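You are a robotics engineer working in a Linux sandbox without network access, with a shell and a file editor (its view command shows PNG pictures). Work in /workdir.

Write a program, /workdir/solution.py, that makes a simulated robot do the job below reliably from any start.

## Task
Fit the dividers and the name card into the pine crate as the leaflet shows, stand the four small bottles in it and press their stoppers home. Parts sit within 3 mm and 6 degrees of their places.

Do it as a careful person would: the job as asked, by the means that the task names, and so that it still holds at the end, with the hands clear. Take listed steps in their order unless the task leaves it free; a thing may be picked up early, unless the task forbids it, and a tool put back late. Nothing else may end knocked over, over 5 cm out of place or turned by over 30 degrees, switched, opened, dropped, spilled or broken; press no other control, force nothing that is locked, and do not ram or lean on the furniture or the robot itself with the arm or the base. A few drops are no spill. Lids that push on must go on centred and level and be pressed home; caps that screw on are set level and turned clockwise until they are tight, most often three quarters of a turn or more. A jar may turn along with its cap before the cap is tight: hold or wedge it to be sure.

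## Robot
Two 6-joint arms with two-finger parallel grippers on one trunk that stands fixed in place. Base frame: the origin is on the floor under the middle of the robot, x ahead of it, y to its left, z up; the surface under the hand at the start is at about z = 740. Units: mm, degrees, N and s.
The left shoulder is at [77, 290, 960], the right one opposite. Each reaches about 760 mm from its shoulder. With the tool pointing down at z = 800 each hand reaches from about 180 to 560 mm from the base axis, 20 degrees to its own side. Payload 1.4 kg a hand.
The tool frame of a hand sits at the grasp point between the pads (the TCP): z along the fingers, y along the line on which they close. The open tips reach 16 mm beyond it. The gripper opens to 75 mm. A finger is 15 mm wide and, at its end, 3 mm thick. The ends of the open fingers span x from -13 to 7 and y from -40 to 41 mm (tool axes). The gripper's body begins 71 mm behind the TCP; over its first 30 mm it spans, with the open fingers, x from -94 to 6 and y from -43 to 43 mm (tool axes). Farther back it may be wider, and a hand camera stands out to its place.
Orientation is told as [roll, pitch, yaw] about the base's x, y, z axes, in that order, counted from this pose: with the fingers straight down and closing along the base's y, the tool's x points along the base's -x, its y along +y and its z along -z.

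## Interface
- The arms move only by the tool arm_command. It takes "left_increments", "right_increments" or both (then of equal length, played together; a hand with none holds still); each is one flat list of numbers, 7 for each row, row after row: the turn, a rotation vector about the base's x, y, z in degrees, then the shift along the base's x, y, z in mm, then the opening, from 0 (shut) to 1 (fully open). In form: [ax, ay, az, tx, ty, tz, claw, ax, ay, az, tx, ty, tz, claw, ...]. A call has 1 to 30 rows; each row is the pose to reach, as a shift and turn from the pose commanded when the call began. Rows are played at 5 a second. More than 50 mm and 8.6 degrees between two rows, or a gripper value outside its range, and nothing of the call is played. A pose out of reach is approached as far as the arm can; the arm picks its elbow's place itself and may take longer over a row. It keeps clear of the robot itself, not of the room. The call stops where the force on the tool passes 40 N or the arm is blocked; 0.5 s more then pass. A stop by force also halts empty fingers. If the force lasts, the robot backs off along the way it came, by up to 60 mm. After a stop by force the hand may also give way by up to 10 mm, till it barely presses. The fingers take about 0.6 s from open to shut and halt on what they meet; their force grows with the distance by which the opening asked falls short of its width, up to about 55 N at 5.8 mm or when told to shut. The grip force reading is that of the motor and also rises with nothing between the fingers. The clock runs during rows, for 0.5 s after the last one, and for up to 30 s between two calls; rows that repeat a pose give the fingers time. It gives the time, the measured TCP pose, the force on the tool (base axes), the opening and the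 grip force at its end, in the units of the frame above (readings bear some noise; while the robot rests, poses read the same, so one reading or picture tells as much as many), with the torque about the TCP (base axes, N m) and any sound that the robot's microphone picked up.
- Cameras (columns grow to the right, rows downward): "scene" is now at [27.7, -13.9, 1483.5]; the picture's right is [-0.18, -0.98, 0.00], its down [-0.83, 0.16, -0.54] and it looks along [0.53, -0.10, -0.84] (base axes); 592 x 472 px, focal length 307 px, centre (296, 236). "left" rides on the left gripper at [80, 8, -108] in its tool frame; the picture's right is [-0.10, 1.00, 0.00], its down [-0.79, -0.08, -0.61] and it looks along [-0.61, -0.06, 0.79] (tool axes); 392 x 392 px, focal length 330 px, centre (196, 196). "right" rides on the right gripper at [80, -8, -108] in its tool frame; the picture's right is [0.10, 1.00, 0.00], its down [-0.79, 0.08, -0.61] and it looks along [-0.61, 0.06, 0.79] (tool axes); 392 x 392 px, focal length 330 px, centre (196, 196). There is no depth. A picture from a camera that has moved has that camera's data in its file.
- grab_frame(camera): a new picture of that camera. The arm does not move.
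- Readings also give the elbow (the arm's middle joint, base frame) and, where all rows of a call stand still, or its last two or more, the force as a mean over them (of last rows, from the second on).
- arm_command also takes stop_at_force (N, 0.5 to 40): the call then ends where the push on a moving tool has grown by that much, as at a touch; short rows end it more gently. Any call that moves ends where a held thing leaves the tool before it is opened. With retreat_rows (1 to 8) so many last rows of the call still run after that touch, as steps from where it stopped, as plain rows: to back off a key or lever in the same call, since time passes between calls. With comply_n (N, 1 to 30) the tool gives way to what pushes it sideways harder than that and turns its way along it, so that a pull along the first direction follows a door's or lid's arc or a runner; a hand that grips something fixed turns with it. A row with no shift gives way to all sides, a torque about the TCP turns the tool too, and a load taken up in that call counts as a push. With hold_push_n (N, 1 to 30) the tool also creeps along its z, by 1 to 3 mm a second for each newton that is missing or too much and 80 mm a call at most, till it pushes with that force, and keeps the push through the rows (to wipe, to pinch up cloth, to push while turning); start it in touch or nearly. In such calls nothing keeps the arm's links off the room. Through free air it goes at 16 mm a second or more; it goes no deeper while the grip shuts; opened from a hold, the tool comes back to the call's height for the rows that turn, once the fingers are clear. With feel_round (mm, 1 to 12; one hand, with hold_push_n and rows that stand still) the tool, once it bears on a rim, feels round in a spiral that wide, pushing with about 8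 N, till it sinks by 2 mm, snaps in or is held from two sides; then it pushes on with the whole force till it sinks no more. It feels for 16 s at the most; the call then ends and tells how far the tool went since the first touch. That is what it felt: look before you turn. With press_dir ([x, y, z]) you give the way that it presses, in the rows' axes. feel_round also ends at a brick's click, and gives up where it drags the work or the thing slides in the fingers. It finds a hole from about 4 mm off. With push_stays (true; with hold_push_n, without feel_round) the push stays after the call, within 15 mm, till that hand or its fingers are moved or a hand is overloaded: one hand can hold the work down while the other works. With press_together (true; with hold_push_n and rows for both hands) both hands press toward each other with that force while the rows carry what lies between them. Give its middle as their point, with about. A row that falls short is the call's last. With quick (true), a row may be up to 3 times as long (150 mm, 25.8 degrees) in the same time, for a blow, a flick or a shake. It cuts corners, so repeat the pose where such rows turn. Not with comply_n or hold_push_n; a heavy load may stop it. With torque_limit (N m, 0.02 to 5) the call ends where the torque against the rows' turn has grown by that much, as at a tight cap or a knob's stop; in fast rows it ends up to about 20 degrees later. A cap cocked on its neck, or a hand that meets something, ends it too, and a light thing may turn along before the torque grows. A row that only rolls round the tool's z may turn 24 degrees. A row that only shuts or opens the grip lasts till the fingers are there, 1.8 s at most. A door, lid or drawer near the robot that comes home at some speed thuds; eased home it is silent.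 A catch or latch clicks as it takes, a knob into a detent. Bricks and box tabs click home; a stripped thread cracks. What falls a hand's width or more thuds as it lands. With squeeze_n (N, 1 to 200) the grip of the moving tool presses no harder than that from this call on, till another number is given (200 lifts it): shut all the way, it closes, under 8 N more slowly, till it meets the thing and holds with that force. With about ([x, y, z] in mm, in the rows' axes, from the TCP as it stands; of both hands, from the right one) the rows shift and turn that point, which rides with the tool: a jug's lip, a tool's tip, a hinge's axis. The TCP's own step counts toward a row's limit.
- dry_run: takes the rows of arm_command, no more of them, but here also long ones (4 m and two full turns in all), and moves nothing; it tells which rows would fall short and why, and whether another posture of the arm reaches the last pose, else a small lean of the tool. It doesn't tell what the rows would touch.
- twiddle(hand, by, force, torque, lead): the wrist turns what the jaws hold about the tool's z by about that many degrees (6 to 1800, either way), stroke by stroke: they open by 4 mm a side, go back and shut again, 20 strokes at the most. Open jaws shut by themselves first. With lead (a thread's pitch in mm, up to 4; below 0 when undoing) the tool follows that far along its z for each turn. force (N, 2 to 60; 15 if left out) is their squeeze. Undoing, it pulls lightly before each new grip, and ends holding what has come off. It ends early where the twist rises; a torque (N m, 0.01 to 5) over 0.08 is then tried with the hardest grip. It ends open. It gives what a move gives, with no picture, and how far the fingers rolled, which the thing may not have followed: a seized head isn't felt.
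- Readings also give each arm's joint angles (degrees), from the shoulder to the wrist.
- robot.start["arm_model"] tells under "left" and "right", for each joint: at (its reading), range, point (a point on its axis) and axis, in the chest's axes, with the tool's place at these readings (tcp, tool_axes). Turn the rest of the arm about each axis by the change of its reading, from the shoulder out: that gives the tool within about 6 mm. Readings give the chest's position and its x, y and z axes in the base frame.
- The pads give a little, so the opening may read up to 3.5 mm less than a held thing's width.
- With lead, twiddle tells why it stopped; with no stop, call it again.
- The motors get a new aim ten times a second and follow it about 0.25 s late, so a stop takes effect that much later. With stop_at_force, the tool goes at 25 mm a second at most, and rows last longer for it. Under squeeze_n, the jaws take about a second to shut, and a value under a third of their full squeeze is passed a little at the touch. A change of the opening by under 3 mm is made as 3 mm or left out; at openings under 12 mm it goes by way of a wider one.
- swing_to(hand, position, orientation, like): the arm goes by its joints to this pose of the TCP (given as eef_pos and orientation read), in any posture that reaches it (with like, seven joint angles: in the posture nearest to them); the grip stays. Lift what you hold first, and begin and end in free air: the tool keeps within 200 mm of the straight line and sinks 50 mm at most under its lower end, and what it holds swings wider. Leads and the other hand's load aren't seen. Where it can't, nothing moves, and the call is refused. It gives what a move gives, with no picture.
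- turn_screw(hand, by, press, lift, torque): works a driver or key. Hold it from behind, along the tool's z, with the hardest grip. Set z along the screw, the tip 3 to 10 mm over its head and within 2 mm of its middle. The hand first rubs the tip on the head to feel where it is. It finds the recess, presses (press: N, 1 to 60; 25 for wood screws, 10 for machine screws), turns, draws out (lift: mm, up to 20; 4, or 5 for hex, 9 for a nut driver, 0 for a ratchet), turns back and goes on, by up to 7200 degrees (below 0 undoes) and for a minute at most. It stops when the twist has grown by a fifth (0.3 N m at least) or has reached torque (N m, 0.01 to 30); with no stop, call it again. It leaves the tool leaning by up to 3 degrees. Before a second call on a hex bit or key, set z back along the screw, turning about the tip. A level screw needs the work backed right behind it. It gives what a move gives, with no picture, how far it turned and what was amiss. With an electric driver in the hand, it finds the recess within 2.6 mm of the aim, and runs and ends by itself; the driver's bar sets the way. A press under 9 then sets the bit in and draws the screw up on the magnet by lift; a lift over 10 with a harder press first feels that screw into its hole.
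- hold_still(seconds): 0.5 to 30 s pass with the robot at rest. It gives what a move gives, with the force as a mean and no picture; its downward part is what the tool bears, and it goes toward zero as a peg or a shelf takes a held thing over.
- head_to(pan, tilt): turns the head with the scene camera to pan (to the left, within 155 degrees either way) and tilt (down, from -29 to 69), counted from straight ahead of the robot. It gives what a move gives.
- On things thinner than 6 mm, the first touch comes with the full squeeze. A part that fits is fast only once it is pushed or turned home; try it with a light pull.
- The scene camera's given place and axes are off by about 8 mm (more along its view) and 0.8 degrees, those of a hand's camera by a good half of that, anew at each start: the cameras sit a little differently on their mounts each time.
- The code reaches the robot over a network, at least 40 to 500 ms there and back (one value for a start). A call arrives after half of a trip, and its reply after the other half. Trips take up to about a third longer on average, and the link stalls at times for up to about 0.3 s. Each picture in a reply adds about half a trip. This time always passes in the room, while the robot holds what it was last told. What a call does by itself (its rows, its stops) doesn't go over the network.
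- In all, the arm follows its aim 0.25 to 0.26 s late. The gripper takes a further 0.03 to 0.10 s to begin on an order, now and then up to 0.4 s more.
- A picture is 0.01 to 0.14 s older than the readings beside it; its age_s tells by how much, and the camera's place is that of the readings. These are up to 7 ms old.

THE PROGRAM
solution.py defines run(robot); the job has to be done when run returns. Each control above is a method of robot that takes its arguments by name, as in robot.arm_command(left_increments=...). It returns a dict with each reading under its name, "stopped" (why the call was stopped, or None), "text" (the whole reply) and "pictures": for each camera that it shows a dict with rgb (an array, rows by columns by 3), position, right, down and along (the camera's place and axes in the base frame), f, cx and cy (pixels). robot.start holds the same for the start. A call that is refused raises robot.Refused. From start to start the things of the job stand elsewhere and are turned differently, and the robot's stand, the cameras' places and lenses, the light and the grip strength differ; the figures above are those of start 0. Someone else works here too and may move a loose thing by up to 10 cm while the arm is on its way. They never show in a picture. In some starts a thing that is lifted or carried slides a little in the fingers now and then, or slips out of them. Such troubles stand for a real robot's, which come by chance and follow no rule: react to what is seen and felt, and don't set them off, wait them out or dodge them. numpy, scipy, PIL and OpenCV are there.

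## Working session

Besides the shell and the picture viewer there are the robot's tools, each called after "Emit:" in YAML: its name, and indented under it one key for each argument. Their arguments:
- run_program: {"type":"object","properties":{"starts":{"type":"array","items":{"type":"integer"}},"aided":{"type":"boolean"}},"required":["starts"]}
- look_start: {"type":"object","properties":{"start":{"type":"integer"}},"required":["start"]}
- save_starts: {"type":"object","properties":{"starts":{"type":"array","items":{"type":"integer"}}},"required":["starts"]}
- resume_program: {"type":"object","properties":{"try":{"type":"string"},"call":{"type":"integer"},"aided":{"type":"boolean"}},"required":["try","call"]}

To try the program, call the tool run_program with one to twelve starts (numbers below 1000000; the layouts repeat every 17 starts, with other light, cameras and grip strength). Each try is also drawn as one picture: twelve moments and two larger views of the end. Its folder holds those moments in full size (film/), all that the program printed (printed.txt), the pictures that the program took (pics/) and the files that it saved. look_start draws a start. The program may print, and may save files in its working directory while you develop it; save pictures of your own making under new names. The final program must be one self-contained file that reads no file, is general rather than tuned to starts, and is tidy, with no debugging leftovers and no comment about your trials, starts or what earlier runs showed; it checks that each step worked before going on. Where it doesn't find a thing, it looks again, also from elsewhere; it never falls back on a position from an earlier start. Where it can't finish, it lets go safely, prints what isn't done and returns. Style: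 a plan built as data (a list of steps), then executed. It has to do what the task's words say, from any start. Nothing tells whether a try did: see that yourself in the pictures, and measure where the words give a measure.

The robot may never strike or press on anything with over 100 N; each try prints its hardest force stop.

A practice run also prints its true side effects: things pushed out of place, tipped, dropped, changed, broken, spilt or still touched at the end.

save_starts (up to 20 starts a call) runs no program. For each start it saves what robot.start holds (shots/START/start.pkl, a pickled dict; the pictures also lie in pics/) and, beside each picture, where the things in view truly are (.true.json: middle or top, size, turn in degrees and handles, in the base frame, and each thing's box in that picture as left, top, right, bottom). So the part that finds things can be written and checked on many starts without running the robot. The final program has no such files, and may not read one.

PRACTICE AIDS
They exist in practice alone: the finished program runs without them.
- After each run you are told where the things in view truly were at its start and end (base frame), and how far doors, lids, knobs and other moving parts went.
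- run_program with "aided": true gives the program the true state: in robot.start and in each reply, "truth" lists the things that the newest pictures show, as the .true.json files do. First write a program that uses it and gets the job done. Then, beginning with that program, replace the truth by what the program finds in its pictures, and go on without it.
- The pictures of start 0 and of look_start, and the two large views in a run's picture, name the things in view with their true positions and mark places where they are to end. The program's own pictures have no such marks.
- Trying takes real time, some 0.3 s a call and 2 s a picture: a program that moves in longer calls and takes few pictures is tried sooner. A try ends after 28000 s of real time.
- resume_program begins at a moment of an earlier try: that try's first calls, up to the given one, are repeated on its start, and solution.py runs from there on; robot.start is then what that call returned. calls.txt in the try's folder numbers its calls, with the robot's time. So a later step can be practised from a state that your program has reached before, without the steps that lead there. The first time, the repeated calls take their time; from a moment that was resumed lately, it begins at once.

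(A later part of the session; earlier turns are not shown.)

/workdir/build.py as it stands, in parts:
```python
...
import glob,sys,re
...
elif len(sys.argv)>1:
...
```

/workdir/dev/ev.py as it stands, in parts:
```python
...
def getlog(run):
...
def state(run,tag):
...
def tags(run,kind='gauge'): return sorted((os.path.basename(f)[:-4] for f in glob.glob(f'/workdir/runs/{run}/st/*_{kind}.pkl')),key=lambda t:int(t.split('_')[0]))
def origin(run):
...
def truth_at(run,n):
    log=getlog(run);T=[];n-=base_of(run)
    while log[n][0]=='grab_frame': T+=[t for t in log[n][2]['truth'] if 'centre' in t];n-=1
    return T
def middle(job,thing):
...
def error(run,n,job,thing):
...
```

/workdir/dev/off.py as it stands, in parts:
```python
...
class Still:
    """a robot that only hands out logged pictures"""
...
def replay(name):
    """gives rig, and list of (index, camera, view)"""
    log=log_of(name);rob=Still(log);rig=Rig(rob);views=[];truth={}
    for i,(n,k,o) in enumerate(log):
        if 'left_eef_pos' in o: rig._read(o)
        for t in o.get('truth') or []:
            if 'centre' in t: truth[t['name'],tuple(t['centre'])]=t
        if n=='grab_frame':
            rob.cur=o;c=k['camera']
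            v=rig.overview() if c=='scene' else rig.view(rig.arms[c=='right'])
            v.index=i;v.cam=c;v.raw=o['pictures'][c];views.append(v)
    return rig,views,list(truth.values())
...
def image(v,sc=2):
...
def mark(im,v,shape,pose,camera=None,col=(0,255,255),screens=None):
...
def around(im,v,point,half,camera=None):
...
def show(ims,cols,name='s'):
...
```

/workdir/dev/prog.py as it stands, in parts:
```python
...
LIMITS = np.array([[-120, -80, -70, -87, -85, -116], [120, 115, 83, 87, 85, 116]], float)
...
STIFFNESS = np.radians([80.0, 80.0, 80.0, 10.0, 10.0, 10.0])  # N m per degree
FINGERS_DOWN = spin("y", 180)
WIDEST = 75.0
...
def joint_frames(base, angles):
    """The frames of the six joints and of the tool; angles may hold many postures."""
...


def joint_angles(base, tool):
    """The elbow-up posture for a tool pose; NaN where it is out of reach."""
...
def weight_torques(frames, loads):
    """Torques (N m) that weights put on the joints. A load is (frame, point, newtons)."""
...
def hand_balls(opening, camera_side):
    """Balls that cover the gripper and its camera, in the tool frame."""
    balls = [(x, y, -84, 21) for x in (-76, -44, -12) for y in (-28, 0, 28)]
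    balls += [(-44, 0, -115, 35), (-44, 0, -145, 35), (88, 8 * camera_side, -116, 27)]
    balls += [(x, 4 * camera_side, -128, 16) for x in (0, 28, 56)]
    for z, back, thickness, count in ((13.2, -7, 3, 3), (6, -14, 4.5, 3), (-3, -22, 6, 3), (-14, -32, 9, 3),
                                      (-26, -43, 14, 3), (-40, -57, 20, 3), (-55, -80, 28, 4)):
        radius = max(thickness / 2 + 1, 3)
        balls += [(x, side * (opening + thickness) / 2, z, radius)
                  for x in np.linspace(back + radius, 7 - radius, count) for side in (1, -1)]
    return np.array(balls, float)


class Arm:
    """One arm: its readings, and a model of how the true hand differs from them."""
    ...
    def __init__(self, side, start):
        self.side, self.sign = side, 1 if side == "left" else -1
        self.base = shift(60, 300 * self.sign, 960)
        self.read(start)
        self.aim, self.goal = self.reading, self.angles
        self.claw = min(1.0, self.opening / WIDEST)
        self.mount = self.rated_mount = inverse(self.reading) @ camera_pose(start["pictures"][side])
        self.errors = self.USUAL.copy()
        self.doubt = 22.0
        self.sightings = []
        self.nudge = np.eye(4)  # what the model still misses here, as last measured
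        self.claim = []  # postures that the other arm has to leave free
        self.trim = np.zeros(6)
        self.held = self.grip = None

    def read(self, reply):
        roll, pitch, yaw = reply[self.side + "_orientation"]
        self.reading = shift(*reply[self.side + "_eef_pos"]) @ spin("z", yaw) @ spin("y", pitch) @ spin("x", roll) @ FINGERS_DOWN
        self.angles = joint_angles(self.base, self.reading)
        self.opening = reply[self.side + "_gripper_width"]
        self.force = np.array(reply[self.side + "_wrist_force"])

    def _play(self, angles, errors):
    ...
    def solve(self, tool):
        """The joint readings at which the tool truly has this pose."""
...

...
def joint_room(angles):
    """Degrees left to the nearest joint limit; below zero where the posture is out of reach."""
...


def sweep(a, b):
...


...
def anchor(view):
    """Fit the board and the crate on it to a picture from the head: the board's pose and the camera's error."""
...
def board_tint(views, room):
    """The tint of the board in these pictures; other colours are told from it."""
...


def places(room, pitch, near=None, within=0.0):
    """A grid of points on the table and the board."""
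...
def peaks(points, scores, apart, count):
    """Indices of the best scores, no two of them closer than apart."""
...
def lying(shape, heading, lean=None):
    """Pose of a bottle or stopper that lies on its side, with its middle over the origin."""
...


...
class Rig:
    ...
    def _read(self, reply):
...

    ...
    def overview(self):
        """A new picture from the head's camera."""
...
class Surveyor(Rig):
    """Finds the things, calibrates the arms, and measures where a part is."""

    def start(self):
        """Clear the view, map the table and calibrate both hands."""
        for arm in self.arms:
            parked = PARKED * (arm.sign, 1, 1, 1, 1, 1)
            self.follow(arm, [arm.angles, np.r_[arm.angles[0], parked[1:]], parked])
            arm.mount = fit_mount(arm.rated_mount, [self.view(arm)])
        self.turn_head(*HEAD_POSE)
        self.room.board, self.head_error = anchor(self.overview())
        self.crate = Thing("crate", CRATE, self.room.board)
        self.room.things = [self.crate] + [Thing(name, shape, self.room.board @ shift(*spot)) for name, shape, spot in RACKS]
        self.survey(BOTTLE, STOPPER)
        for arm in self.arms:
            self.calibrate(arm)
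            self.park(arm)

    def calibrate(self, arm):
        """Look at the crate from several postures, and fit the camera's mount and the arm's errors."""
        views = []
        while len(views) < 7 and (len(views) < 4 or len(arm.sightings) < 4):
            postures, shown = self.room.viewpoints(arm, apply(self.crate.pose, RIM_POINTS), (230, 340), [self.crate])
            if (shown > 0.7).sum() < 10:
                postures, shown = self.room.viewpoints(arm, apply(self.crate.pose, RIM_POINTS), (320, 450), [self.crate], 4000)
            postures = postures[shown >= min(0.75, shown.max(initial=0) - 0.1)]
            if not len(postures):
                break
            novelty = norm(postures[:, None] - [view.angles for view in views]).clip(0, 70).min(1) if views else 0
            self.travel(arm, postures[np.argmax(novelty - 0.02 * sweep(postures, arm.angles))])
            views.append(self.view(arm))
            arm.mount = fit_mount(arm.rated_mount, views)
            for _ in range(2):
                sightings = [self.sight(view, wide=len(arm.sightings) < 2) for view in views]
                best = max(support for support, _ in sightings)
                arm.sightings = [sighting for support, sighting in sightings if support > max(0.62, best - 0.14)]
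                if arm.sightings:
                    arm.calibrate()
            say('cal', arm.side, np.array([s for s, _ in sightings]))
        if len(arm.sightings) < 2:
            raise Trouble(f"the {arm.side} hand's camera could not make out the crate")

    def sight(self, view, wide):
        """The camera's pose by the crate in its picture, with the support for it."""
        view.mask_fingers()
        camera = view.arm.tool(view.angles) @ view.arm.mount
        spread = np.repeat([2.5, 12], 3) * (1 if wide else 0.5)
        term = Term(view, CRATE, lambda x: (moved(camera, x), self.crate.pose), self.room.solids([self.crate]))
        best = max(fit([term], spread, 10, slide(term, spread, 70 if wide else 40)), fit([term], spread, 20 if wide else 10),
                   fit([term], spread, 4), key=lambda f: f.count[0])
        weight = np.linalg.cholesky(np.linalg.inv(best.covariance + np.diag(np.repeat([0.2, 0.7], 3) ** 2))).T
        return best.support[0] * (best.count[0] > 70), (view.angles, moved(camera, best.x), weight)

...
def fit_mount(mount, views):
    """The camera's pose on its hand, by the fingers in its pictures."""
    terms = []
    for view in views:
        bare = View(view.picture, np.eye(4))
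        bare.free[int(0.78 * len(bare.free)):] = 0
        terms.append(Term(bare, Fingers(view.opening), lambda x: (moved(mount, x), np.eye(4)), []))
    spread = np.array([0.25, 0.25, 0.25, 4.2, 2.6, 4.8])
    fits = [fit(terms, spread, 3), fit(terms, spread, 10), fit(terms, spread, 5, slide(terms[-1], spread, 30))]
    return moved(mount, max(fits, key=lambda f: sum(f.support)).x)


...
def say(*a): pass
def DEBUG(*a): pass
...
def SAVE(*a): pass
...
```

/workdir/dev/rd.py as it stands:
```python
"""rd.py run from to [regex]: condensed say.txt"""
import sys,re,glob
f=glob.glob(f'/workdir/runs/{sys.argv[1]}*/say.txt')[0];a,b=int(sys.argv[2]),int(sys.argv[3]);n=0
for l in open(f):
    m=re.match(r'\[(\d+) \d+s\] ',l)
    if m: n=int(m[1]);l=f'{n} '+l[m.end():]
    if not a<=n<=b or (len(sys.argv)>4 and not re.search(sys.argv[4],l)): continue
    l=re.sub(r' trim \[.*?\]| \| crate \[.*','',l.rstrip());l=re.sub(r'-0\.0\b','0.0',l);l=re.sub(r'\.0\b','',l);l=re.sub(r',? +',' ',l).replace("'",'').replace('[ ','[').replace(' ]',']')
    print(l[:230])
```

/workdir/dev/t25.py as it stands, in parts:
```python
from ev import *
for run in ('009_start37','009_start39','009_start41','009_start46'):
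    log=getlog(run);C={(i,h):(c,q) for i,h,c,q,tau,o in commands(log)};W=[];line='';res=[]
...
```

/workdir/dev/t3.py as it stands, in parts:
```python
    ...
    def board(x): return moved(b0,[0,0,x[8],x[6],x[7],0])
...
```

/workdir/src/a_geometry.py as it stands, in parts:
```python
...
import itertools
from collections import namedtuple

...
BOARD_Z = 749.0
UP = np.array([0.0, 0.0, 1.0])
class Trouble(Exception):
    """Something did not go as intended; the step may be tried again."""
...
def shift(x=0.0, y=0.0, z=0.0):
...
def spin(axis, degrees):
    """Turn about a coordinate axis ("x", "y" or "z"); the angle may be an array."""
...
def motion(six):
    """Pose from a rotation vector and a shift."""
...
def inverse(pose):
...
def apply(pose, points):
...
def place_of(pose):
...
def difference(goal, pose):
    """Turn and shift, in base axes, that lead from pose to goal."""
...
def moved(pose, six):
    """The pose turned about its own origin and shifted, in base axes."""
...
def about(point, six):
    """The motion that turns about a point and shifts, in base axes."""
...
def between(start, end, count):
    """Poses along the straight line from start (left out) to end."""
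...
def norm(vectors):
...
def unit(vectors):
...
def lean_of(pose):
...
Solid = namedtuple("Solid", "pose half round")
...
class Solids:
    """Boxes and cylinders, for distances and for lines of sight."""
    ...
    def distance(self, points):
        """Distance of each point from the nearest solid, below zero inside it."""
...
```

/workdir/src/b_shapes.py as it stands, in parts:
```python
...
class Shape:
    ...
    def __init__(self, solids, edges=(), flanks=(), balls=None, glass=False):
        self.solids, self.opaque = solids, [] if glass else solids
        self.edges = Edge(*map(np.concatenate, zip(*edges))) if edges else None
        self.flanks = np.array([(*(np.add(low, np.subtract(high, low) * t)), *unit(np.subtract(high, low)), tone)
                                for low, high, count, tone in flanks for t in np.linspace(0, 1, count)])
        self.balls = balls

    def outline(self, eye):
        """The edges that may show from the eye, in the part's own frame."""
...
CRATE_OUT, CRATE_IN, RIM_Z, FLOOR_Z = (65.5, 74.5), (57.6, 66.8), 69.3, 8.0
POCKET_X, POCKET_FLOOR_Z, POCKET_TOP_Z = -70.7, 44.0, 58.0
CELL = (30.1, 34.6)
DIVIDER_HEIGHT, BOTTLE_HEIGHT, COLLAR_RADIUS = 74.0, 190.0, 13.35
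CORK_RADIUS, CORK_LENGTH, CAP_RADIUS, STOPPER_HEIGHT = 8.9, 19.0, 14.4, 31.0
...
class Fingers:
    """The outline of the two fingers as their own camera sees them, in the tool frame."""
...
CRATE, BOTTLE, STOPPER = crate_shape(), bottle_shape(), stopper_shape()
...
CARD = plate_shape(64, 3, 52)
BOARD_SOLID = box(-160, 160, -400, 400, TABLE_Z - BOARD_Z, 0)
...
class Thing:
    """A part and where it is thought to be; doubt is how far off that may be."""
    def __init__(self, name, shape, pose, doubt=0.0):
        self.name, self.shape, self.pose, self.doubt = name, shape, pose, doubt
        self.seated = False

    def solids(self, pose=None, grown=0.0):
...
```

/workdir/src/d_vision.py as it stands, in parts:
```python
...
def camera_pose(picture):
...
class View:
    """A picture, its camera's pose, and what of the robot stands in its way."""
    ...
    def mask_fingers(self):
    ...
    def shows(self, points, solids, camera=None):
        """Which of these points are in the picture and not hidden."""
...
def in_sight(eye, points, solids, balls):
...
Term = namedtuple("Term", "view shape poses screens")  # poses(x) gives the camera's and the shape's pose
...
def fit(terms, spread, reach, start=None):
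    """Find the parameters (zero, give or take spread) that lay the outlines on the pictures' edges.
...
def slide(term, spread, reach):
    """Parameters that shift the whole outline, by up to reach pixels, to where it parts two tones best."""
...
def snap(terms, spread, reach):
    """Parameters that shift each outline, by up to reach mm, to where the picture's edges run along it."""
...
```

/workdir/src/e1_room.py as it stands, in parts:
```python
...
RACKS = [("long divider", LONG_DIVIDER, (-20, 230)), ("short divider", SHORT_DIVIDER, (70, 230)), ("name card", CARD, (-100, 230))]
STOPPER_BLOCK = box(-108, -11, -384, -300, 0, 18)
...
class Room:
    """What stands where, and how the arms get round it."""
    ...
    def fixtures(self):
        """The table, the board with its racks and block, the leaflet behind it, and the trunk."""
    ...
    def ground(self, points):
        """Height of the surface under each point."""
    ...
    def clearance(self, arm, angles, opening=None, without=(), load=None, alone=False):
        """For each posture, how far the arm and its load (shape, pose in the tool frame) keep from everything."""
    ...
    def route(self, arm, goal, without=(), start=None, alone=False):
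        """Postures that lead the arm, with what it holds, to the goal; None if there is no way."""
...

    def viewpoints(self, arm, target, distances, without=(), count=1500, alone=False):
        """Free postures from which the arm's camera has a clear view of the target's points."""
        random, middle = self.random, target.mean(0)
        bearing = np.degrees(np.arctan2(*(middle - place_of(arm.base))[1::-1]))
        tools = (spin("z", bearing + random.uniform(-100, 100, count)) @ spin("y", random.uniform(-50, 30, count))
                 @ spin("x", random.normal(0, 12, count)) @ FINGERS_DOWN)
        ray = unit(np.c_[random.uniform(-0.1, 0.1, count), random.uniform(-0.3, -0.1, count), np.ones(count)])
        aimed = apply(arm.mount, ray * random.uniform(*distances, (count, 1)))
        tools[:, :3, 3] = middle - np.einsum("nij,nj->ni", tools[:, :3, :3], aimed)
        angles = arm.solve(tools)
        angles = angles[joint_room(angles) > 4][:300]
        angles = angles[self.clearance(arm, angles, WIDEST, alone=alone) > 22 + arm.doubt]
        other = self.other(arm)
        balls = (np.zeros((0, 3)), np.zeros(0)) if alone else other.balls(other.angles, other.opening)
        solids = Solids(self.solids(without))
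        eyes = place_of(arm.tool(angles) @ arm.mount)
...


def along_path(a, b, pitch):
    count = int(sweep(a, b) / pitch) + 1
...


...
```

```bash
cd /workdir && python3 build.py && cd dev && cat > t26.py <<'EOF'
from ev import *
ims=[]
for run in ['009_start37','009_start39','009_start46']:
    log=getlog(run);T=tags(run,'step')
    job=state(run,T[7])[0]
    n=[i for i,(c,k,o) in enumerate(log) if c=='grab_frame' and k['camera']=='scene'][-1]
    for i in range(n):
        if 'left_eef_pos' in log[i][2]: job._read(log[i][2])
    job.robot=Still(log);job.robot.cur=log[n][2];v=job.overview()
    B=[t for t in job.room.things if t.shape is BOTTLE]
    def pose(t,x): return moved(shift(*place_of(t.pose)[:2],BOARD_Z+8),[0,0,0,*x[6:].reshape(-1,2)[B.index(t)],0]) if t in B else t.pose
    terms=[Term(v,t.shape,lambda x,t=t:(moved(v.pose,x[:6]),pose(t,x)),[s for o in job.room.things if o is not t for s in o.solids()]) for t in B+[job.crate]]
    r=fit(terms,np.r_[[.05]*3,[1]*3,[4]*8],5)
    print(run,r.count,np.round(r.support,2),r.x[:6])
    im=image(v,6)
    for t in B:
        t.pose=pose(t,r.x);e,tr=error(run,n,job,t);print('  ',middle(job,t),e)
        mark(im,v,BOTTLE,t.pose)
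    ims.append(around(im,v,place_of(job.crate.pose)+80*UP,250))
show(ims,3)
EOF
python3 t26.py; cd ..; for r in 009_start37 009_start39; do python3 dev/rd.py $r 0 200 'truth (long|short|name)' | awk '{k=$3; last[k]=$0} END{for(k in last) print last[k]}'; done
```

```text
1579 lines
009_start37 [75, 92, 113, 109, 85] [0.63 0.79 0.82 0.77 0.89] [-0.    0.    0.   -0.18  0.03 -0.02]
   [ 29.36 -35.08 103.  ] [-0.64 -1.08  0.  ]
   [ 29.05  37.44 103.  ] [1.05 0.44 0.  ]
   [-31.87  37.26 103.  ] [ 0.13 -0.74  0.  ]
   [-30.12 -31.2  103.  ] [0.88 0.8  0.  ]
009_start39 [83, 101, 95, 94, 89] [0.71 0.76 0.67 0.78 1.  ] [-0.    0.02  0.   -0.44  0.08 -0.14]
   [ 27.8   35.17 103.  ] [-0.2  -0.83  0.  ]
   [-32.72  30.69 103.  ] [-0.72 -0.31  0.  ]
   [-30.52 -35.12 103.  ] [-1.52  0.88  0.  ]
   [ 28.1  -36.66 103.  ] [-0.9   0.34  0.  ]
009_start46 [108, 90, 114, 92, 84] [0.81 0.81 0.81 0.82 0.87] [ 0.    0.02 -0.   -0.46 -0.08 -0.14]
   [-32.06  35.25 103.  ] [-0.06 -0.75  0.  ]
   [ 28.07  35.67 103.  ] [ 0.07 -0.33  0.  ]
   [-32.36 -37.01 103.  ] [-0.36 -0.01  0.  ]
   [ 27.69 -33.26 103.  ] [-0.31 -0.26  0.  ]
148 truth name card [-381. 41. -18.] tilt 0 yaw -90 | mine [-70. 0.1 71.9] lean 1.1 yaw 0.3
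111 truth short divider [-311. 41. -44.] tilt 0 yaw 180 | mine [-2.4 0.4 44.5] lean 0.5 yaw -90.1
69 truth long divider [-311. 41. -44.] tilt 0 yaw 90 | mine [0.1 -1.7 44.9] lean 0.4 yaw 179.9
173 truth name card [-413. 28. -18.] tilt 0 yaw -90 | mine [-70.2 -0.2 70.] lean 0.7 yaw -0.3
130 truth short divider [-341. 29. -44.] tilt 0 yaw 0 | mine [0.9 0.3 44.7] lean 0.2 yaw 89.8
79 truth long divider [-342. 29. -44.] tilt 0 yaw 90 | mine [-1.1 -0.4 45.8] lean 0.2 yaw 180
```

```bash
cd /workdir/dev && cat > t27.py <<'EOF'
from ev import *
for run in ['009_start37','009_start39','009_start46']:
    log=getlog(run);o=origin(run);last={}
    for n,k,r in log:
        for t in r.get('truth') or []:
            if 'centre' in t and not any(w in t['name'] for w in ('wine','stopper')): last[t['name']]=t
    print(run,[(k,(np.array(t['centre'])-o).tolist(),t['tilt'],t['yaw']) for k,t in last.items()])
print([ (k,v) for k,v in log[5][2].items() if k not in ('pictures','truth')])
print([ (k,v) for k,v in log[0][2].items() if k not in ('pictures','truth','arm_model','text')][-4:])
EOF
python3 t27.py; cat ../runs/009_start37/printed.txt | tail -30
```

```text
calls 559 sim 1201.2 real 1940 cpu 79Traceback (most recent call last):
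  File "/workdir/dev/t27.py", line 7, in <module>
    print(run,[(k,(np.array(t['centre'])-o).tolist(),t['tilt'],t['yaw']) for k,t in last.items()])
                                                     ~^^^^^^^^
KeyError: 'tilt'
```

```bash
cd /workdir/dev && sed -i "s/t\['tilt'\],t\['yaw'\]/t.get('tilt'),t.get('yaw')/" t27.py && python3 t27.py | cut -c1-1500
```

```text
009_start37 [('long divider', [0.0, 0.0, 45.0], 0, 90.0), ('short divider', [0.0, 1.0, 45.0], 0, 180.0), ('name card', [-70.0, 1.0, 71.0], 0, -90.0), ('pine bottle crate', [-5.0, 0.0, 35.0], 0, -90.0), ('green work board', [0.0, 0.0, 3.0], 0, -90.0), ('crate leaflet', [306.0, -41.0, 124.0], 0, -85.0), ('muslin', [328.0, 363.0, 15.0], None, None)]
009_start39 [('long divider', [0.0, 0.0, 45.0], 0, 90.0), ('short divider', [0.0, 0.0, 45.0], 0, 0.0), ('name card', [-71.0, 0.0, 71.0], 0, -90.0), ('pine bottle crate', [-5.0, 0.0, 35.0], 0, -90.0), ('green work board', [0.0, 0.0, 3.0], 0, -90.0), ('crate leaflet', [337.0, -28.0, 124.0], 0, -87.0), ('muslin', [328.0, 363.0, 15.0], None, None)]
009_start46 [('long divider', [0.0, 0.0, 45.0], 0, -90.0), ('short divider', [0.0, 0.0, 45.0], 0, 180.0), ('name card', [-70.0, 1.0, 71.0], 0, -90.0), ('pine bottle crate', [-5.0, 0.0, 35.0], 0, -90.0), ('green work board', [0.0, 0.0, 3.0], 0, -90.0), ('crate leaflet', [327.0, -36.0, 124.0], 0, -92.0), ('muslin', [328.0, 363.0, 15.0], None, None)]
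[('stopped', None), ('text', 'taken'), ('taken', '')]
[('right_elbow', [94.8, -320.1, 1223.0]), ('chest position', [0.1, -0.1, 959.9]), ('chest axes', [[1.0, 0.0004, 0.0], [-0.0004, 1.0, 0.0], [0.0, 0.0, 1.0]]), ('head pan, tilt', [7.1, 54.5])]
```

```bash
cd /workdir && cp -r src /tmp/src_old && python3 - <<'EOF'
import re
def sub(f,a,b,n=1):
    p=f'/workdir/src/{f}.py';s=open(p).read();assert s.count(a)>=1,(f,a);open(p,'w').write(s.replace(a,b) if n==0 else s.replace(a,b,n))
sub('a_geometry','from collections import namedtuple','from collections import Counter, namedtuple')
sub('b_shapes','-70.7, 44.0, 58.0','-70.7, 45.0, 58.0')
sub('b_shapes','''        self.balls = balls
''','''        self.balls = balls
        self.height = max(s.pose[2, 3] + s.half[2] for s in solids)
''')
sub('b_shapes','''        self.seated = False
''','''        self.seat = None  # the name of the seat that it was put in
        self.moves, self.snapped = 0, False

    @property
    def middle(self):
        return apply(self.pose, [(0, 0, self.shape.height / 2)])[0]
''')
sub('c_arm','balls = [(x, y, -84, 21) for x in (-76, -44, -12) for y in (-28, 0, 28)]','balls = [(x, y, -85, 23) for x in (-78, -56, -32, -10) for y in (-28, 0, 28)]')
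sub('c_arm','(88, 8 * camera_side, -116, 27)','(88, 8 * camera_side, -116, 31)')
sub('c_arm','''        self.trim = np.zeros(6)
        self.held = self.grip = None
''','''        self.tint = None  # that of the board in its camera
        self.held = self.grasp = self.grip = None  # grip: the held thing's pose in the tool frame
        self.weight = 0.0
''')
sub('c_arm','''        self.force = np.array(reply[self.side + "_wrist_force"])
''','')
# viewpoints
p='/workdir/src/e1_room.py';s=open(p).read()
a=s.index('    def viewpoints(');b=s.index('def along_path')
s=s[:a]+'''    def viewpoints(self, arm, target, distances, without=(), count=5000):
        """Free postures from which the arm's camera faces the target's points, and the share of them that it sees."""
        random, middle = self.random, target.mean(0)
        bearing = np.degrees(np.arctan2(*(middle - place_of(arm.base))[1::-1]))
        tools = (spin("z", bearing + random.uniform(-100, 100, count)) @ spin("y", random.uniform(-50, 30, count))
                 @ spin("x", random.normal(0, 12, count)) @ FINGERS_DOWN)
        ray = unit(np.c_[random.uniform(-0.1, 0.1, count), random.uniform(-0.35, -0.05, count), np.ones(count)])
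        aimed = apply(arm.mount, ray * random.uniform(*distances, (count, 1)))
        tools[:, :3, 3] = middle - np.einsum("nij,nj->ni", tools[:, :3, :3], aimed)
        angles = arm.solve(tools)
        angles = angles[joint_room(angles) > 4][:400]
        angles = angles[self.clearance(arm, angles, WIDEST) > 22 + arm.doubt]
        other = self.other(arm)
        balls, solids = other.balls(other.angles, other.opening), Solids(self.solids(without))
        return angles, np.array([(in_frame(camera, target) & in_sight(place_of(camera), target, solids, balls)).mean()
                                 for camera in arm.tool(angles) @ arm.mount])


def in_frame(camera, points):
    """Which points a hand's camera has in its picture, beside or between its open fingers."""
    x, y, depth = apply(inverse(camera), points).T
    return (abs(x) < 0.56 * depth) & (y > -0.56 * depth) & (y < np.where(abs(x) > 0.17 * depth, -0.12, 0.36) * depth)


'''+s[b:]
open(p,'w').write(s)
EOF
cat > src/f_rig.py <<'EOF'


# ---------------------------------------------------------------------- moving, looking

FRICTION = np.array([0.28, 0.5, 0.5, 0.42, 0.42, 0.35])  # degrees by which each joint may trail its command
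FADING = np.array([2.1, -1.85, 1.6, -1.35, 1.1, -0.9, 0.7, -0.5, 0.3, 0])
PARKED = np.array([55.0, 0, -10, 80, 0, 0])
BOTTLE_WEIGHT, BOTTLE_BALANCE = 3.4, (0, 0, 70)


class Rig:
    """The robot's motions and pictures."""

    def __init__(self, robot):
        self.robot = robot
        self.arms = [Arm(side, robot.start) for side in ("left", "right")]
        self.room = Room(self.arms)
        self.head_error = np.eye(4)
        self.heard = ""

    def command(self, control, **arguments):
        try:
            reply = getattr(self.robot, control)(**arguments)
        except self.robot.Refused as refusal:
            raise Trouble(f"{control} was refused: {refusal}")
        if "left_eef_pos" in reply:
            for arm in self.arms:
                arm.read(reply)
        self.heard += str(reply.get("heard") or "")
        return reply

    def play(self, arm, angles, **options):
        """Command the arm through these postures, one a row."""
        rows, last = [], arm.aim
        for pose in joint_frames(arm.base, np.clip(np.atleast_2d(angles), *(LIMITS + [[0.1], [-0.1]])))[6]:
            step = difference(pose, last)
            rows += list(between(last, pose, int(max(norm(step[:3]) / 8, norm(step[3:]) / 45)) + 1))
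            last = pose
        for chunk in np.array_split(np.array(rows), (len(rows) - 1) // 30 + 1):
            increments = np.c_[difference(chunk, arm.aim), np.full(len(chunk), arm.claw)]
            reply = self.command("arm_command", **{arm.side + "_increments": increments.ravel().tolist()}, **options)
            arm.aim = chunk[-1]
            if reply["stopped"]:
                arm.aim, arm.goal = arm.reading, arm.angles
                raise Trouble(f"the {arm.side} arm was stopped: {reply['stopped']}")

    def lead(self, arm, angles):
        """The command at which the arm, with its load, comes to rest at these angles."""
        return angles - arm.weight * yielding(arm, angles, apply(arm.grip, [BOTTLE_BALANCE])[0]) if arm.weight else angles

    def follow(self, arm, path, pitch=34.0):
        rows = []
        for a, b in zip(path, path[1:]):
            rows += [*along_path(a, b, pitch), b]
        self.play(arm, self.lead(arm, np.array(rows + [path[-1]])))
        arm.goal = path[-1]

    def travel(self, arm, goal):
        """Take the arm to a posture by a free way; the other arm makes room if it must."""
        other, load = self.room.other(arm), arm.held and (arm.held.shape, arm.grip)
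        crowded = self.room.clearance(arm, goal, load=load)[0] < min(15, self.room.clearance(arm, goal, load=load, alone=True)[0])
        path = None if crowded else self.room.route(arm, goal)
        if path is None and not self.parked(other):
            self.park(other)
            path = self.room.route(arm, goal)
        if path is None:
            raise Trouble(f"no free way for the {arm.side} arm")
        self.follow(arm, path)

    def parked(self, arm):
        return sweep(arm.angles, PARKED * (arm.sign, 1, 1, 1, 1, 1)) < 40

    def park(self, arm):
        if not self.parked(arm):
            path = self.room.route(arm, PARKED * (arm.sign, 1, 1, 1, 1, 1))
            if path is None:
                raise Trouble(f"no free way out for the {arm.side} arm")
            self.follow(arm, path)

    def glide(self, arm, tools, pitch=8.0, shake=0.0, calm=0.0, pivot=(0, 0, 0)):
        """Move the tool along straight lines through these poses, pitch mm a row.

        A dither frees the joints from their friction: shake is its strength on the way, and calm
        that with which it begins to fade at the end. It leaves the pivot (tool frame) nearly still.
        """
        last, rows = arm.tool(arm.goal), []
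        for tool in tools:
            step = difference(tool, last)
            rows += list(between(last, tool, int(max(norm(step[3:]), 4 * norm(step[:3])) / pitch) + 1))
            last = tool
        angles = arm.solve(np.array(rows))
        if joint_room(angles).min() < -1:
            raise Trouble(f"out of the {arm.side} arm's reach")
        fading = FADING[abs(FADING) <= 2.1 * calm]
        dither = np.r_[-1.6 * shake * (-1.0) ** np.arange(len(angles))[::-1] * np.sign(fading[0] + 1e-9), fading]
        angles = np.r_[angles, [angles[-1]] * len(fading)]
        self.play(arm, self.lead(arm, angles) + np.outer(dither, quiet_dither(arm, angles[-1], pivot)))
        arm.goal = angles[-1]

    def settle(self, arm, tool, pivot=(0, 0, 0), within=1.0, shake=0.0):
        """Bring the tool to this pose in free air, once more if it rests too far off."""
        for _ in range(2):
            self.glide(arm, [tool], shake=shake, calm=1, pivot=pivot)
            if norm(self.lag(arm, pivot)[:2]) < within:
                return

    def weigh(self, arm):
        """Correct the weight of a bottle that hangs free by how far the joints rest from their goal."""
        give = yielding(arm, arm.goal, apply(arm.grip, [BOTTLE_BALANCE])[0]) / FRICTION
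        arm.weight += np.clip(0.7 * give @ ((arm.angles - arm.goal) / FRICTION) / (give @ give + 0.5), -0.8, 0.8)

    def lag(self, arm, point=(0, 0, 0)):
        """How far a point of the hand is from where it was sent."""
        return (apply(arm.tool(), [point]) - apply(arm.tool(arm.goal), [point]))[0]

    def set_fingers(self, arm, opening, rows=4):
        if arm.claw != opening / WIDEST:
            arm.claw = opening / WIDEST
            self.play(arm, [joint_angles(arm.base, arm.aim)] * rows, squeeze_n=200)

    def view(self, arm):
        """A new picture from a hand's camera."""
        picture = self.command("grab_frame", camera=arm.side)["pictures"][arm.side]
        other = self.room.other(arm)
        view = View(picture, arm.tool() @ arm.mount, other.balls(other.angles, other.opening), arm)
        view.mask_fingers()
        return view

    def overview(self):
        """A new picture from the head's camera."""
        picture = self.command("grab_frame", camera="scene")["pictures"]["scene"]
        centres, radii = map(np.concatenate, zip(*(arm.balls(arm.angles, arm.opening) for arm in self.arms)))
        return View(picture, camera_pose(picture) @ self.head_error, (centres, radii + 8))


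def yielding(arm, angles, point):
    """Degrees by which the joints give way to one newton that pulls down on a point of the hand."""
    return weight_torques(joint_frames(arm.base, angles), [(6, point, 1.0)]) / STIFFNESS


def quiet_dither(arm, angles, pivot):
    """The pattern of joint steps, each as large as its friction, that moves the pivot least."""
    patterns = np.array(list(itertools.product((1,), *[(1, -1)] * 5))) * FRICTION
    points = apply(joint_frames(arm.base, np.r_[[angles], angles + patterns])[6], [pivot])[:, 0]
    return patterns[np.argmin(norm(points[1:] - points[0]))]
EOF
cat > src/g_grasps.py <<'EOF'


# ---------------------------------------------------------------------- choosing grasps

Grip = namedtuple("Grip", "pose width opening cost seats")  # pose: the part's in the tool frame; seats: fit for the last move
Grasp = namedtuple("Grasp", "arm grip pick place score")
STANDOFF, LIFT = 55.0, 30.0
AT_EASE = 14.0  # the score from which a grasp is taken without looking for another way


def grip_at(point, heading, tilt, pinch, *details):
    """Fingers that lean forward by tilt and meet the part's point at pinch mm beyond the TCP."""
    tool = shift(*point) @ spin("z", heading) @ spin("y", -tilt) @ FINGERS_DOWN @ shift(1.0, 0, -pinch)
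    return Grip(inverse(tool), *details)


@functools.lru_cache(None)
def grips_of(shape):
    if shape is BOTTLE:
        return ([grip_at((0, 0, 179), 0, tilt, 2, 2 * COLLAR_RADIUS, 52, abs(tilt - 25) / 12, True) for tilt in range(5, 61, 5)]
                + [grip_at((0, 0, 80), 0, tilt, -2, 51, WIDEST, 6, False) for tilt in (50, 55, 60, 65, 70)])
    if shape is STOPPER:
        return ([grip_at((0, 0, 25.5), 0, tilt, 8, 2 * CAP_RADIUS, 50, abs(tilt - 25) / 10, True) for tilt in range(10, 61, 5)]
                + [grip_at((0, 0, 25), 0, tilt, 8, 2 * CAP_RADIUS, 50, 4, False) for tilt in (-60, -45, -30, -15, 0, 75, 90)]
                + [grip_at((0, 0, 8), 0, side * tilt, 10, 2 * CORK_RADIUS, 44, 5, False) for side in (1, -1) for tilt in (120, 135, 150, 165)])
    offsets, depth = ((0, 12, -12), 1) if shape is CARD else ((30, -30), 5)
    return [grip_at((0, -side * offset, shape.height - depth), 90 * side, tilt, 0, 2 * shape.solids[0].half[0], 30, abs(tilt) / 8, True)
            for side in (1, -1) for offset in offsets for tilt in (-20, -10, 0, 10, 20, 30, 40)]


def equivalents(shape, pose, loose):
    """The poses that the part may as well be taken to have, and their costs. A loose plate may be leant over a little."""
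    if shape in (BOTTLE, STOPPER):
        poses = pose @ spin("z", np.arange(0, 360, 10))
        return poses, 25 * abs(poses[:, 2, 1])
    turns = [pose] if shape is CARD or loose else [pose, pose @ spin("z", 180)]
    leans = np.array([0, -3, 3, -6, 6, -9, 9] if loose else [0])
    return (np.concatenate([turn @ shift(z=7) @ spin("y", leans) @ shift(z=-7) for turn in turns]),
            np.tile(1.5 * abs(leans), len(turns)))


def rate_grips(room, thing, pose, rise, loose):
    """For each arm and grip: how well it takes the part from, or brings it to, this pose, and at which equivalent pose."""
    grips = grips_of(thing.shape)
    poses, costs = equivalents(thing.shape, pose, loose)
    scores, best = np.full((2, len(grips)), -np.inf), np.zeros((2, len(grips), 4, 4))
    for (i, arm), (k, grip) in itertools.product(enumerate(room.arms), enumerate(grips)):
        tools = poses @ inverse(grip.pose)
        steep = tools[:, 2, 2] < -0.3
        if not steep.any():
            continue
        tools = tools[steep]
        angles = arm.solve(np.stack([tools, tools @ shift(z=-STANDOFF), shift(z=rise) @ tools], 1))
        room_left = joint_room(angles).min(1)
        stretch = np.maximum(-45 - angles[:, 0, 2], 0)
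        ease = 1.5 * np.minimum(room_left, 8) - costs[steep] - abs(angles[:, 0, 4:]).sum(1) / 40 - stretch / 5
        tried = [n for n in np.argsort(-np.nan_to_num(ease, nan=-1e3))[:14] if room_left[n] > 2]
        if tried:
            gaps = room.clearance(arm, angles[tried].reshape(-1, 6), grip.opening, [thing], alone=True).reshape(-1, 3).min(1)
            rating = np.where(gaps > 1.5, ease[tried] + 4 * np.sqrt(gaps.clip(0, 25)), -np.inf)
            scores[i, k], best[i, k] = rating.max() - grip.cost, poses[steep][tried[np.argmax(rating)]]
    return scores, best


def best_grasp(room, thing, source, target, seating):
    """The best arm and grip among those rated for both ends."""
    grips = grips_of(thing.shape)
    both = np.minimum(source[0], target[0]) + 0.3 * np.maximum(source[0], target[0])
    both[:, [seating and not grip.seats for grip in grips]] = -np.inf
    i, k = np.unravel_index(np.argmax(both), both.shape)
    return Grasp(room.arms[i], grips[k], source[1][i, k], target[1][i, k], both[i, k])


def free_spots(room, thing, count):
    """Places on the board with room around them."""
    points = places(room, 15.0)
    local = apply(inverse(room.board), points)
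    points = points[(abs(local[:, :2]) < BOARD_SOLID.half[:2] - 35).all(1) & (local[:, 1] < -150 - 40 * (thing.shape is BOTTLE))]
    block = Solid(room.board @ STOPPER_BLOCK.pose, STOPPER_BLOCK.half, False)
    gaps = Solids(room.solids([thing]) + [block]).distance(points + 15 * UP)
    return points[peaks(points, np.where(gaps > 42, gaps.clip(0, 90) - abs(points[:, 1]) / 30, 0), 55, count)]


def plan_relay(room, thing, target):
    """The best grasp that brings a part to a free spot from which it gets to its rated target, if it has one."""
    source = rate_grips(room, thing, thing.pose, LIFT, True)
    rests = [shift(*spot) for spot in free_spots(room, thing, 8)]
    if thing.shape is STOPPER and lean_of(thing.pose) > 45:
        rests += [spot @ shift(z=2) @ lying(STOPPER, heading, 95) for spot in rests[:4] for heading in range(0, 360, 30)]
    grasps = []
    for rest in rests:
        rated = rate_grips(room, thing, rest, LIFT, False)
        grasp = best_grasp(room, thing, source, rated, False)
        if target and np.isfinite(grasp.score):
            if lean_of(rest) > 45:
                rated = rate_grips(room, thing, at_rest(room, thing.shape, rest), LIFT, True)
            onward = best_grasp(room, thing, rated, target, True).score
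            grasp = grasp._replace(score=min(grasp.score, max(onward, -20 - lean_of(rest) / 10)))
        grasps.append(grasp)
    return max(grasps, key=lambda grasp: grasp.score, default=Grasp(*[None] * 4, -np.inf))


def at_rest(room, shape, pose):
    """How a bottle or stopper that is let go in this pose comes to stand or lie."""
    upright = lean_of(pose) < 30
    point = apply(pose, [(0, 0, 0 if upright else shape.height / 2)])
    place = shift(*point[0, :2], room.ground(point)[0])
    return place if upright else place @ lying(shape, np.degrees(np.arctan2(pose[1, 2], pose[0, 2])))
EOF
cat > src/h_survey.py <<'EOF'


# ------------------------------------------------------------- calibrating and measuring

HEAD_POSES = [(-2, 58), (-10, 55), (6, 61)]
HAND_PLAY, HEAD_PLAY = np.repeat([0.5, 3.0], 3), np.repeat([0.05, 1.0], 3)
RIM_POINTS = np.array([(x, y, RIM_Z + 1) for x in (-60, 0, 60) for y in (-70, 0, 70)])
NAMES = {BOTTLE: "bottle", STOPPER: "stopper"}


class Surveyor(Rig):
    """Finds the things, calibrates the arms, and measures where a part is."""

    crate = None

    def calibrated(self, _=None):
        return all(arm.tint is not None for arm in self.arms)

    def start(self, _=None):
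        """Clear the view, map the table and calibrate both hands."""
        for arm in self.arms:
            if self.crate is None and not self.parked(arm):
                parked = PARKED * (arm.sign, 1, 1, 1, 1, 1)
                self.follow(arm, [arm.angles, np.r_[arm.angles[0], parked[1:]], parked])
        pan, tilt = HEAD_POSES[0]
        HEAD_POSES.append(HEAD_POSES.pop(0))
        self.command("head_to", pan=pan, tilt=tilt)
        self.head_error = np.eye(4)
        self.room.board, self.head_error = anchor(self.overview())
        self.crate = Thing("crate", CRATE, self.room.board)
        self.room.things = [self.crate] + [Thing(name, shape, self.room.board @ shift(*spot)) for name, shape, spot in RACKS]
        self.survey(self.overview(), BOTTLE, STOPPER)
        for arm in self.arms:
            self.calibrate(arm)
            self.park(arm)

    def calibrate(self, arm):
        """Look at the crate from several postures, and fit the camera's mount and the arm's errors."""
        arm.mount, arm.sightings, views = fit_mount(arm.rated_mount, [self.view(arm)]), [], []
        while len(views) < 7 and (len(views) < 4 or len(arm.sightings) < 4):
            postures, shown = self.room.viewpoints(arm, apply(self.crate.pose, RIM_POINTS), (230, 340), [self.crate])
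            if (shown > 0.7).sum() < 10:
                postures, shown = self.room.viewpoints(arm, apply(self.crate.pose, RIM_POINTS), (320, 450), [self.crate])
            postures = postures[shown >= min(0.75, shown.max(initial=0) - 0.1)]
            if not len(postures):
                break
            novelty = norm(postures[:, None] - [view.angles for view in views]).clip(0, 70).min(1) if views else 0
            self.travel(arm, postures[np.argmax(novelty - 0.02 * sweep(postures, arm.angles))])
            views.append(self.view(arm))
            arm.mount = fit_mount(arm.rated_mount, views)
            for _ in range(2):
                sightings = [self.sight(view, wide=len(arm.sightings) < 2) for view in views]
                best = max(support for support, _ in sightings)
                arm.sightings = [sighting for support, sighting in sightings if support > max(0.62, best - 0.14)]
                if arm.sightings:
                    arm.calibrate()
        say('cal', arm.side, np.array([s for s, _ in sightings]))
        if len(arm.sightings) < 2:
            raise Trouble(f"the {arm.side} hand's camera could not make out the crate")
        for view in views:
            view.pose = arm.tool(view.angles) @ arm.mount
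        arm.tint = board_tint(views, self.room)

    def sight(self, view, wide):
        """The camera's pose by the crate in its picture, with the support for it."""
        view.mask_fingers()
        camera = view.arm.tool(view.angles) @ view.arm.mount
        spread = np.repeat([2.5, 12], 3) * (1 if wide else 0.5)
        term = Term(view, CRATE, lambda x: (moved(camera, x), self.crate.pose), self.room.solids([self.crate]))
        best = max(fit([term], spread, 10, slide(term, spread, 70 if wide else 40)), fit([term], spread, 20 if wide else 10),
                   fit([term], spread, 4), key=lambda f: f.count[0])
        weight = np.linalg.cholesky(np.linalg.inv(best.covariance + np.diag(np.repeat([0.2, 0.7], 3) ** 2))).T
        return best.support[0] * (best.count[0] > 70), (view.angles, moved(camera, best.x), weight)

    def all_of(self, shape):
        return [thing for thing in self.room.things if thing.shape is shape]

    def loose(self, shape):
        return [thing for thing in self.all_of(shape) if not thing.seat and all(arm.held is not thing for arm in self.arms)]

    def survey(self, view, *shapes):
        """Bring the loose bottles or stoppers up to date with a picture. Gives the places of doubtful finds."""
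        SAVE("survey", self, view, shapes)
        room, doubtful = self.room, []
        tint = view.arm.tint if view.arm else board_tint([view], room)
        for shape in shapes:
            unconfirmed = self.loose(shape)
            known = [thing for thing in room.things if thing not in unconfirmed and (shape is STOPPER or thing.shape is not STOPPER)]
            finds = (find_bottles if shape is BOTTLE else find_stoppers)(view, tint, room, known)
            sure = 0.55 if shape is BOTTLE else 0.7 if view.arm else 0.85
            seen = [Thing(NAMES[shape], shape, find.pose, 6) for find in finds if find.score > sure]
            doubtful += [place_of(find.pose) for find in finds if find.score <= sure]
            say('survey', view.arm and view.arm.side, [(np.round(place_of(f.pose)), round(lean_of(f.pose)), round(f.score, 2)) for f in finds])
            for new in sorted(seen, key=lambda new: min((norm(new.middle - old.middle) for old in unconfirmed), default=0)):
                old = min(unconfirmed, key=lambda old: norm(new.middle - old.middle), default=None)
                apart, complete = norm(new.middle - old.middle) if old else np.inf, len(self.all_of(shape)) == 4
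                if apart < (130 if complete else 25):
                    unconfirmed.remove(old)
                    if apart > 10 or view.arm:
                        old.pose, old.doubt = new.pose, new.doubt
                        say('updated', old.name, round(apart))
                elif not complete:
                    room.things.append(new)
        return doubtful

    def search(self, shape):
        """Look for missing bottles or stoppers: with the head, then with the hands, first where the head is unsure or blind."""
        for arm in self.arms:
            self.park(arm)
        view = self.overview()
        doubtful = self.survey(view, shape)
        points = places(self.room, 25.0) + 20 * UP
        chances = np.where(view.shows(points, Solids(self.room.solids())), 1.0, 5.0)
        chances *= (Solids(self.room.solids()).distance(points) > 12) * np.where(points[:, 1] < self.room.board[1, 3] + 100, 1, 0.1)
        for place in doubtful:
            chances[np.argmin(norm(points - place))] += 100
        near = norm(points[:, None] - points) < 75
        for _ in range(12):
            if len(self.all_of(shape)) == 4:
                return
            patch = near[np.argmax(near @ chances)] & (chances > 0)
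            target = points[patch][np.argsort(-chances[patch])[:3 if chances[patch].max() > 50 else 20]]
            for arm in sorted(self.arms, key=lambda arm: norm(target.mean(0) - place_of(arm.base))):
                if self.look_at(arm, target, (220, 330), elevation=60):
                    view = self.view(arm)
                    self.survey(view, shape)
                    chances[view.shows(points, Solids(self.room.solids(grown=True))) & (norm(points - place_of(view.pose)) < 380)] *= 0.05
                    break
            chances[patch] *= 0.3

    def look_at(self, arm, points, distances, without=(), eyes=(), elevation=38):
        """Bring a hand's camera to where it sees these points, from another side than these eyes. Tells whether it could."""
        middle, choices = points.mean(0), []
        for limits in (distances, (distances[1], 450)):
            postures, shown = self.room.viewpoints(arm, points, limits, without)
            rays = place_of(arm.tool(postures) @ arm.mount) - middle
            crossing = np.min([norm(np.cross(unit(rays), unit(eye - middle))) for eye in eyes], 0) if len(eyes) else 0
            slant = abs(np.degrees(np.arcsin(unit(rays)[:, 2])) - elevation)
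            ratings = 4 * shown + crossing - slant / 50 - norm(rays) / 300 - sweep(postures, arm.angles) / 2000
            choices += list(zip(ratings, shown, postures))
            if shown.max(initial=0) > 0.8:
                break
        for _, shown, posture in sorted(choices, key=lambda choice: -choice[0])[:4]:
            path = self.room.route(arm, posture) if shown > 0.3 else None
            if path is not None:
                say('look', arm.side, len(choices), round(shown, 2), (place_of(arm.tool(posture) @ arm.mount) - middle).round())
                self.set_fingers(arm, WIDEST)
                self.follow(arm, path)
                arm.nudge = np.eye(4)
                return True
        return False

    def gauge(self, views, subjects, reach, by_crate=True, steady=False):
        """Fit things (each with its spread) to pictures and adopt the result. Tells whether the first was made out.

        By the crate, the cameras' poses are fitted too; else the things are placed as the one hand sees them.
        Steady: the last result is changed only a little, unless the pictures clearly ask for more.
        """
        SAVE("gauge", self, views, subjects, reach, by_crate, steady)
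        spreads = {**{view: HAND_PLAY if view.arm else HEAD_PLAY for view in views if by_crate}, **subjects}
        keys, spread = list(spreads), np.concatenate(list(spreads.values()))
        mounts = {view: view.arm.tool(view.angles) if view.arm else view.pose for view in views}
        latest = {view.arm: view for view in views if view.arm}
        holders = {arm.held: arm for arm in self.arms}
        tools = {arm: arm.tool() for arm in self.arms}

        def share(key, x):
            return x.reshape(-1, 6)[keys.index(key)] if key in spreads else np.zeros(6)

        def camera(view, x):
            return moved(mounts[view], share(view, x)) @ (view.arm.mount if view.arm else np.eye(4))

        def pose(thing, x):
            arm = holders.get(thing)
            if arm:
                return moved(tools[arm], share(latest.get(arm), x)) @ motion(share(thing, x)) @ arm.grip
            return moved(thing.pose, share(thing, x))

        def term(view, thing):
            screens = [s for other in self.room.things if other is not thing for s in other.solids(pose(other, 0 * spread))]
            return Term(view, thing.shape, lambda x: (camera(view, x), pose(thing, x)), screens + self.room.fixtures())

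        shown = list(subjects) + [self.crate] * by_crate
        terms = [term(view, thing) for thing in shown for view in views]
        result = max(fit(terms, spread, reach / 2), fit(terms, spread, 1.6, snap(terms, spread, reach)), key=lambda f: sum(f.count))
        if steady:
            calm = fit(terms, spread / 4, 1.6)
            result = calm if sum(calm.count[:len(views)]) > 0.9 * sum(result.count[:len(views)]) else result
        counts = np.reshape(result.count, (len(shown), -1))
        supports = counts.sum(1) / (counts / np.reshape(result.support, counts.shape).clip(0.01)).sum(1).clip(30)
        say('gauge', [t.name for t in shown], 'calm' * (steady and result is calm), 'n', counts.tolist(), 'sup', supports, 'x', result.x.reshape(-1, 6).round(1).tolist())
        DEBUG(views, [(t.shape, t.poses(result.x), t.screens, t.view) for t in terms])
        if supports[0] < 0.45:
            return False
        for thing, support in zip(subjects, supports):
            if support >= 0.45:
                thing.pose = pose(thing, result.x)
                if thing in holders:
                    holders[thing].grip = motion(share(thing, result.x)) @ holders[thing].grip
        for arm, view in latest.items():
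            arm.nudge = about(place_of(mounts[view]), share(view, result.x)) @ arm.nudge
        return True


def fit_mount(mount, views):
    """The camera's pose on its hand, by the fingers in its pictures."""
    terms = []
    for view in views:
        bare = View(view.picture, np.eye(4))
        bare.free[int(0.78 * len(bare.free)):] = 0
        terms.append(Term(bare, Fingers(view.opening), lambda x: (moved(mount, x), np.eye(4)), []))
    spread = np.array([0.25, 0.25, 0.25, 4.2, 2.6, 4.8])
    fits = [fit(terms, spread, 3), fit(terms, spread, 10), fit(terms, spread, 5, slide(terms[-1], spread, 30))]
    return moved(mount, max(fits, key=lambda f: sum(f.support)).x)
EOF
```

```text
(no output)
```

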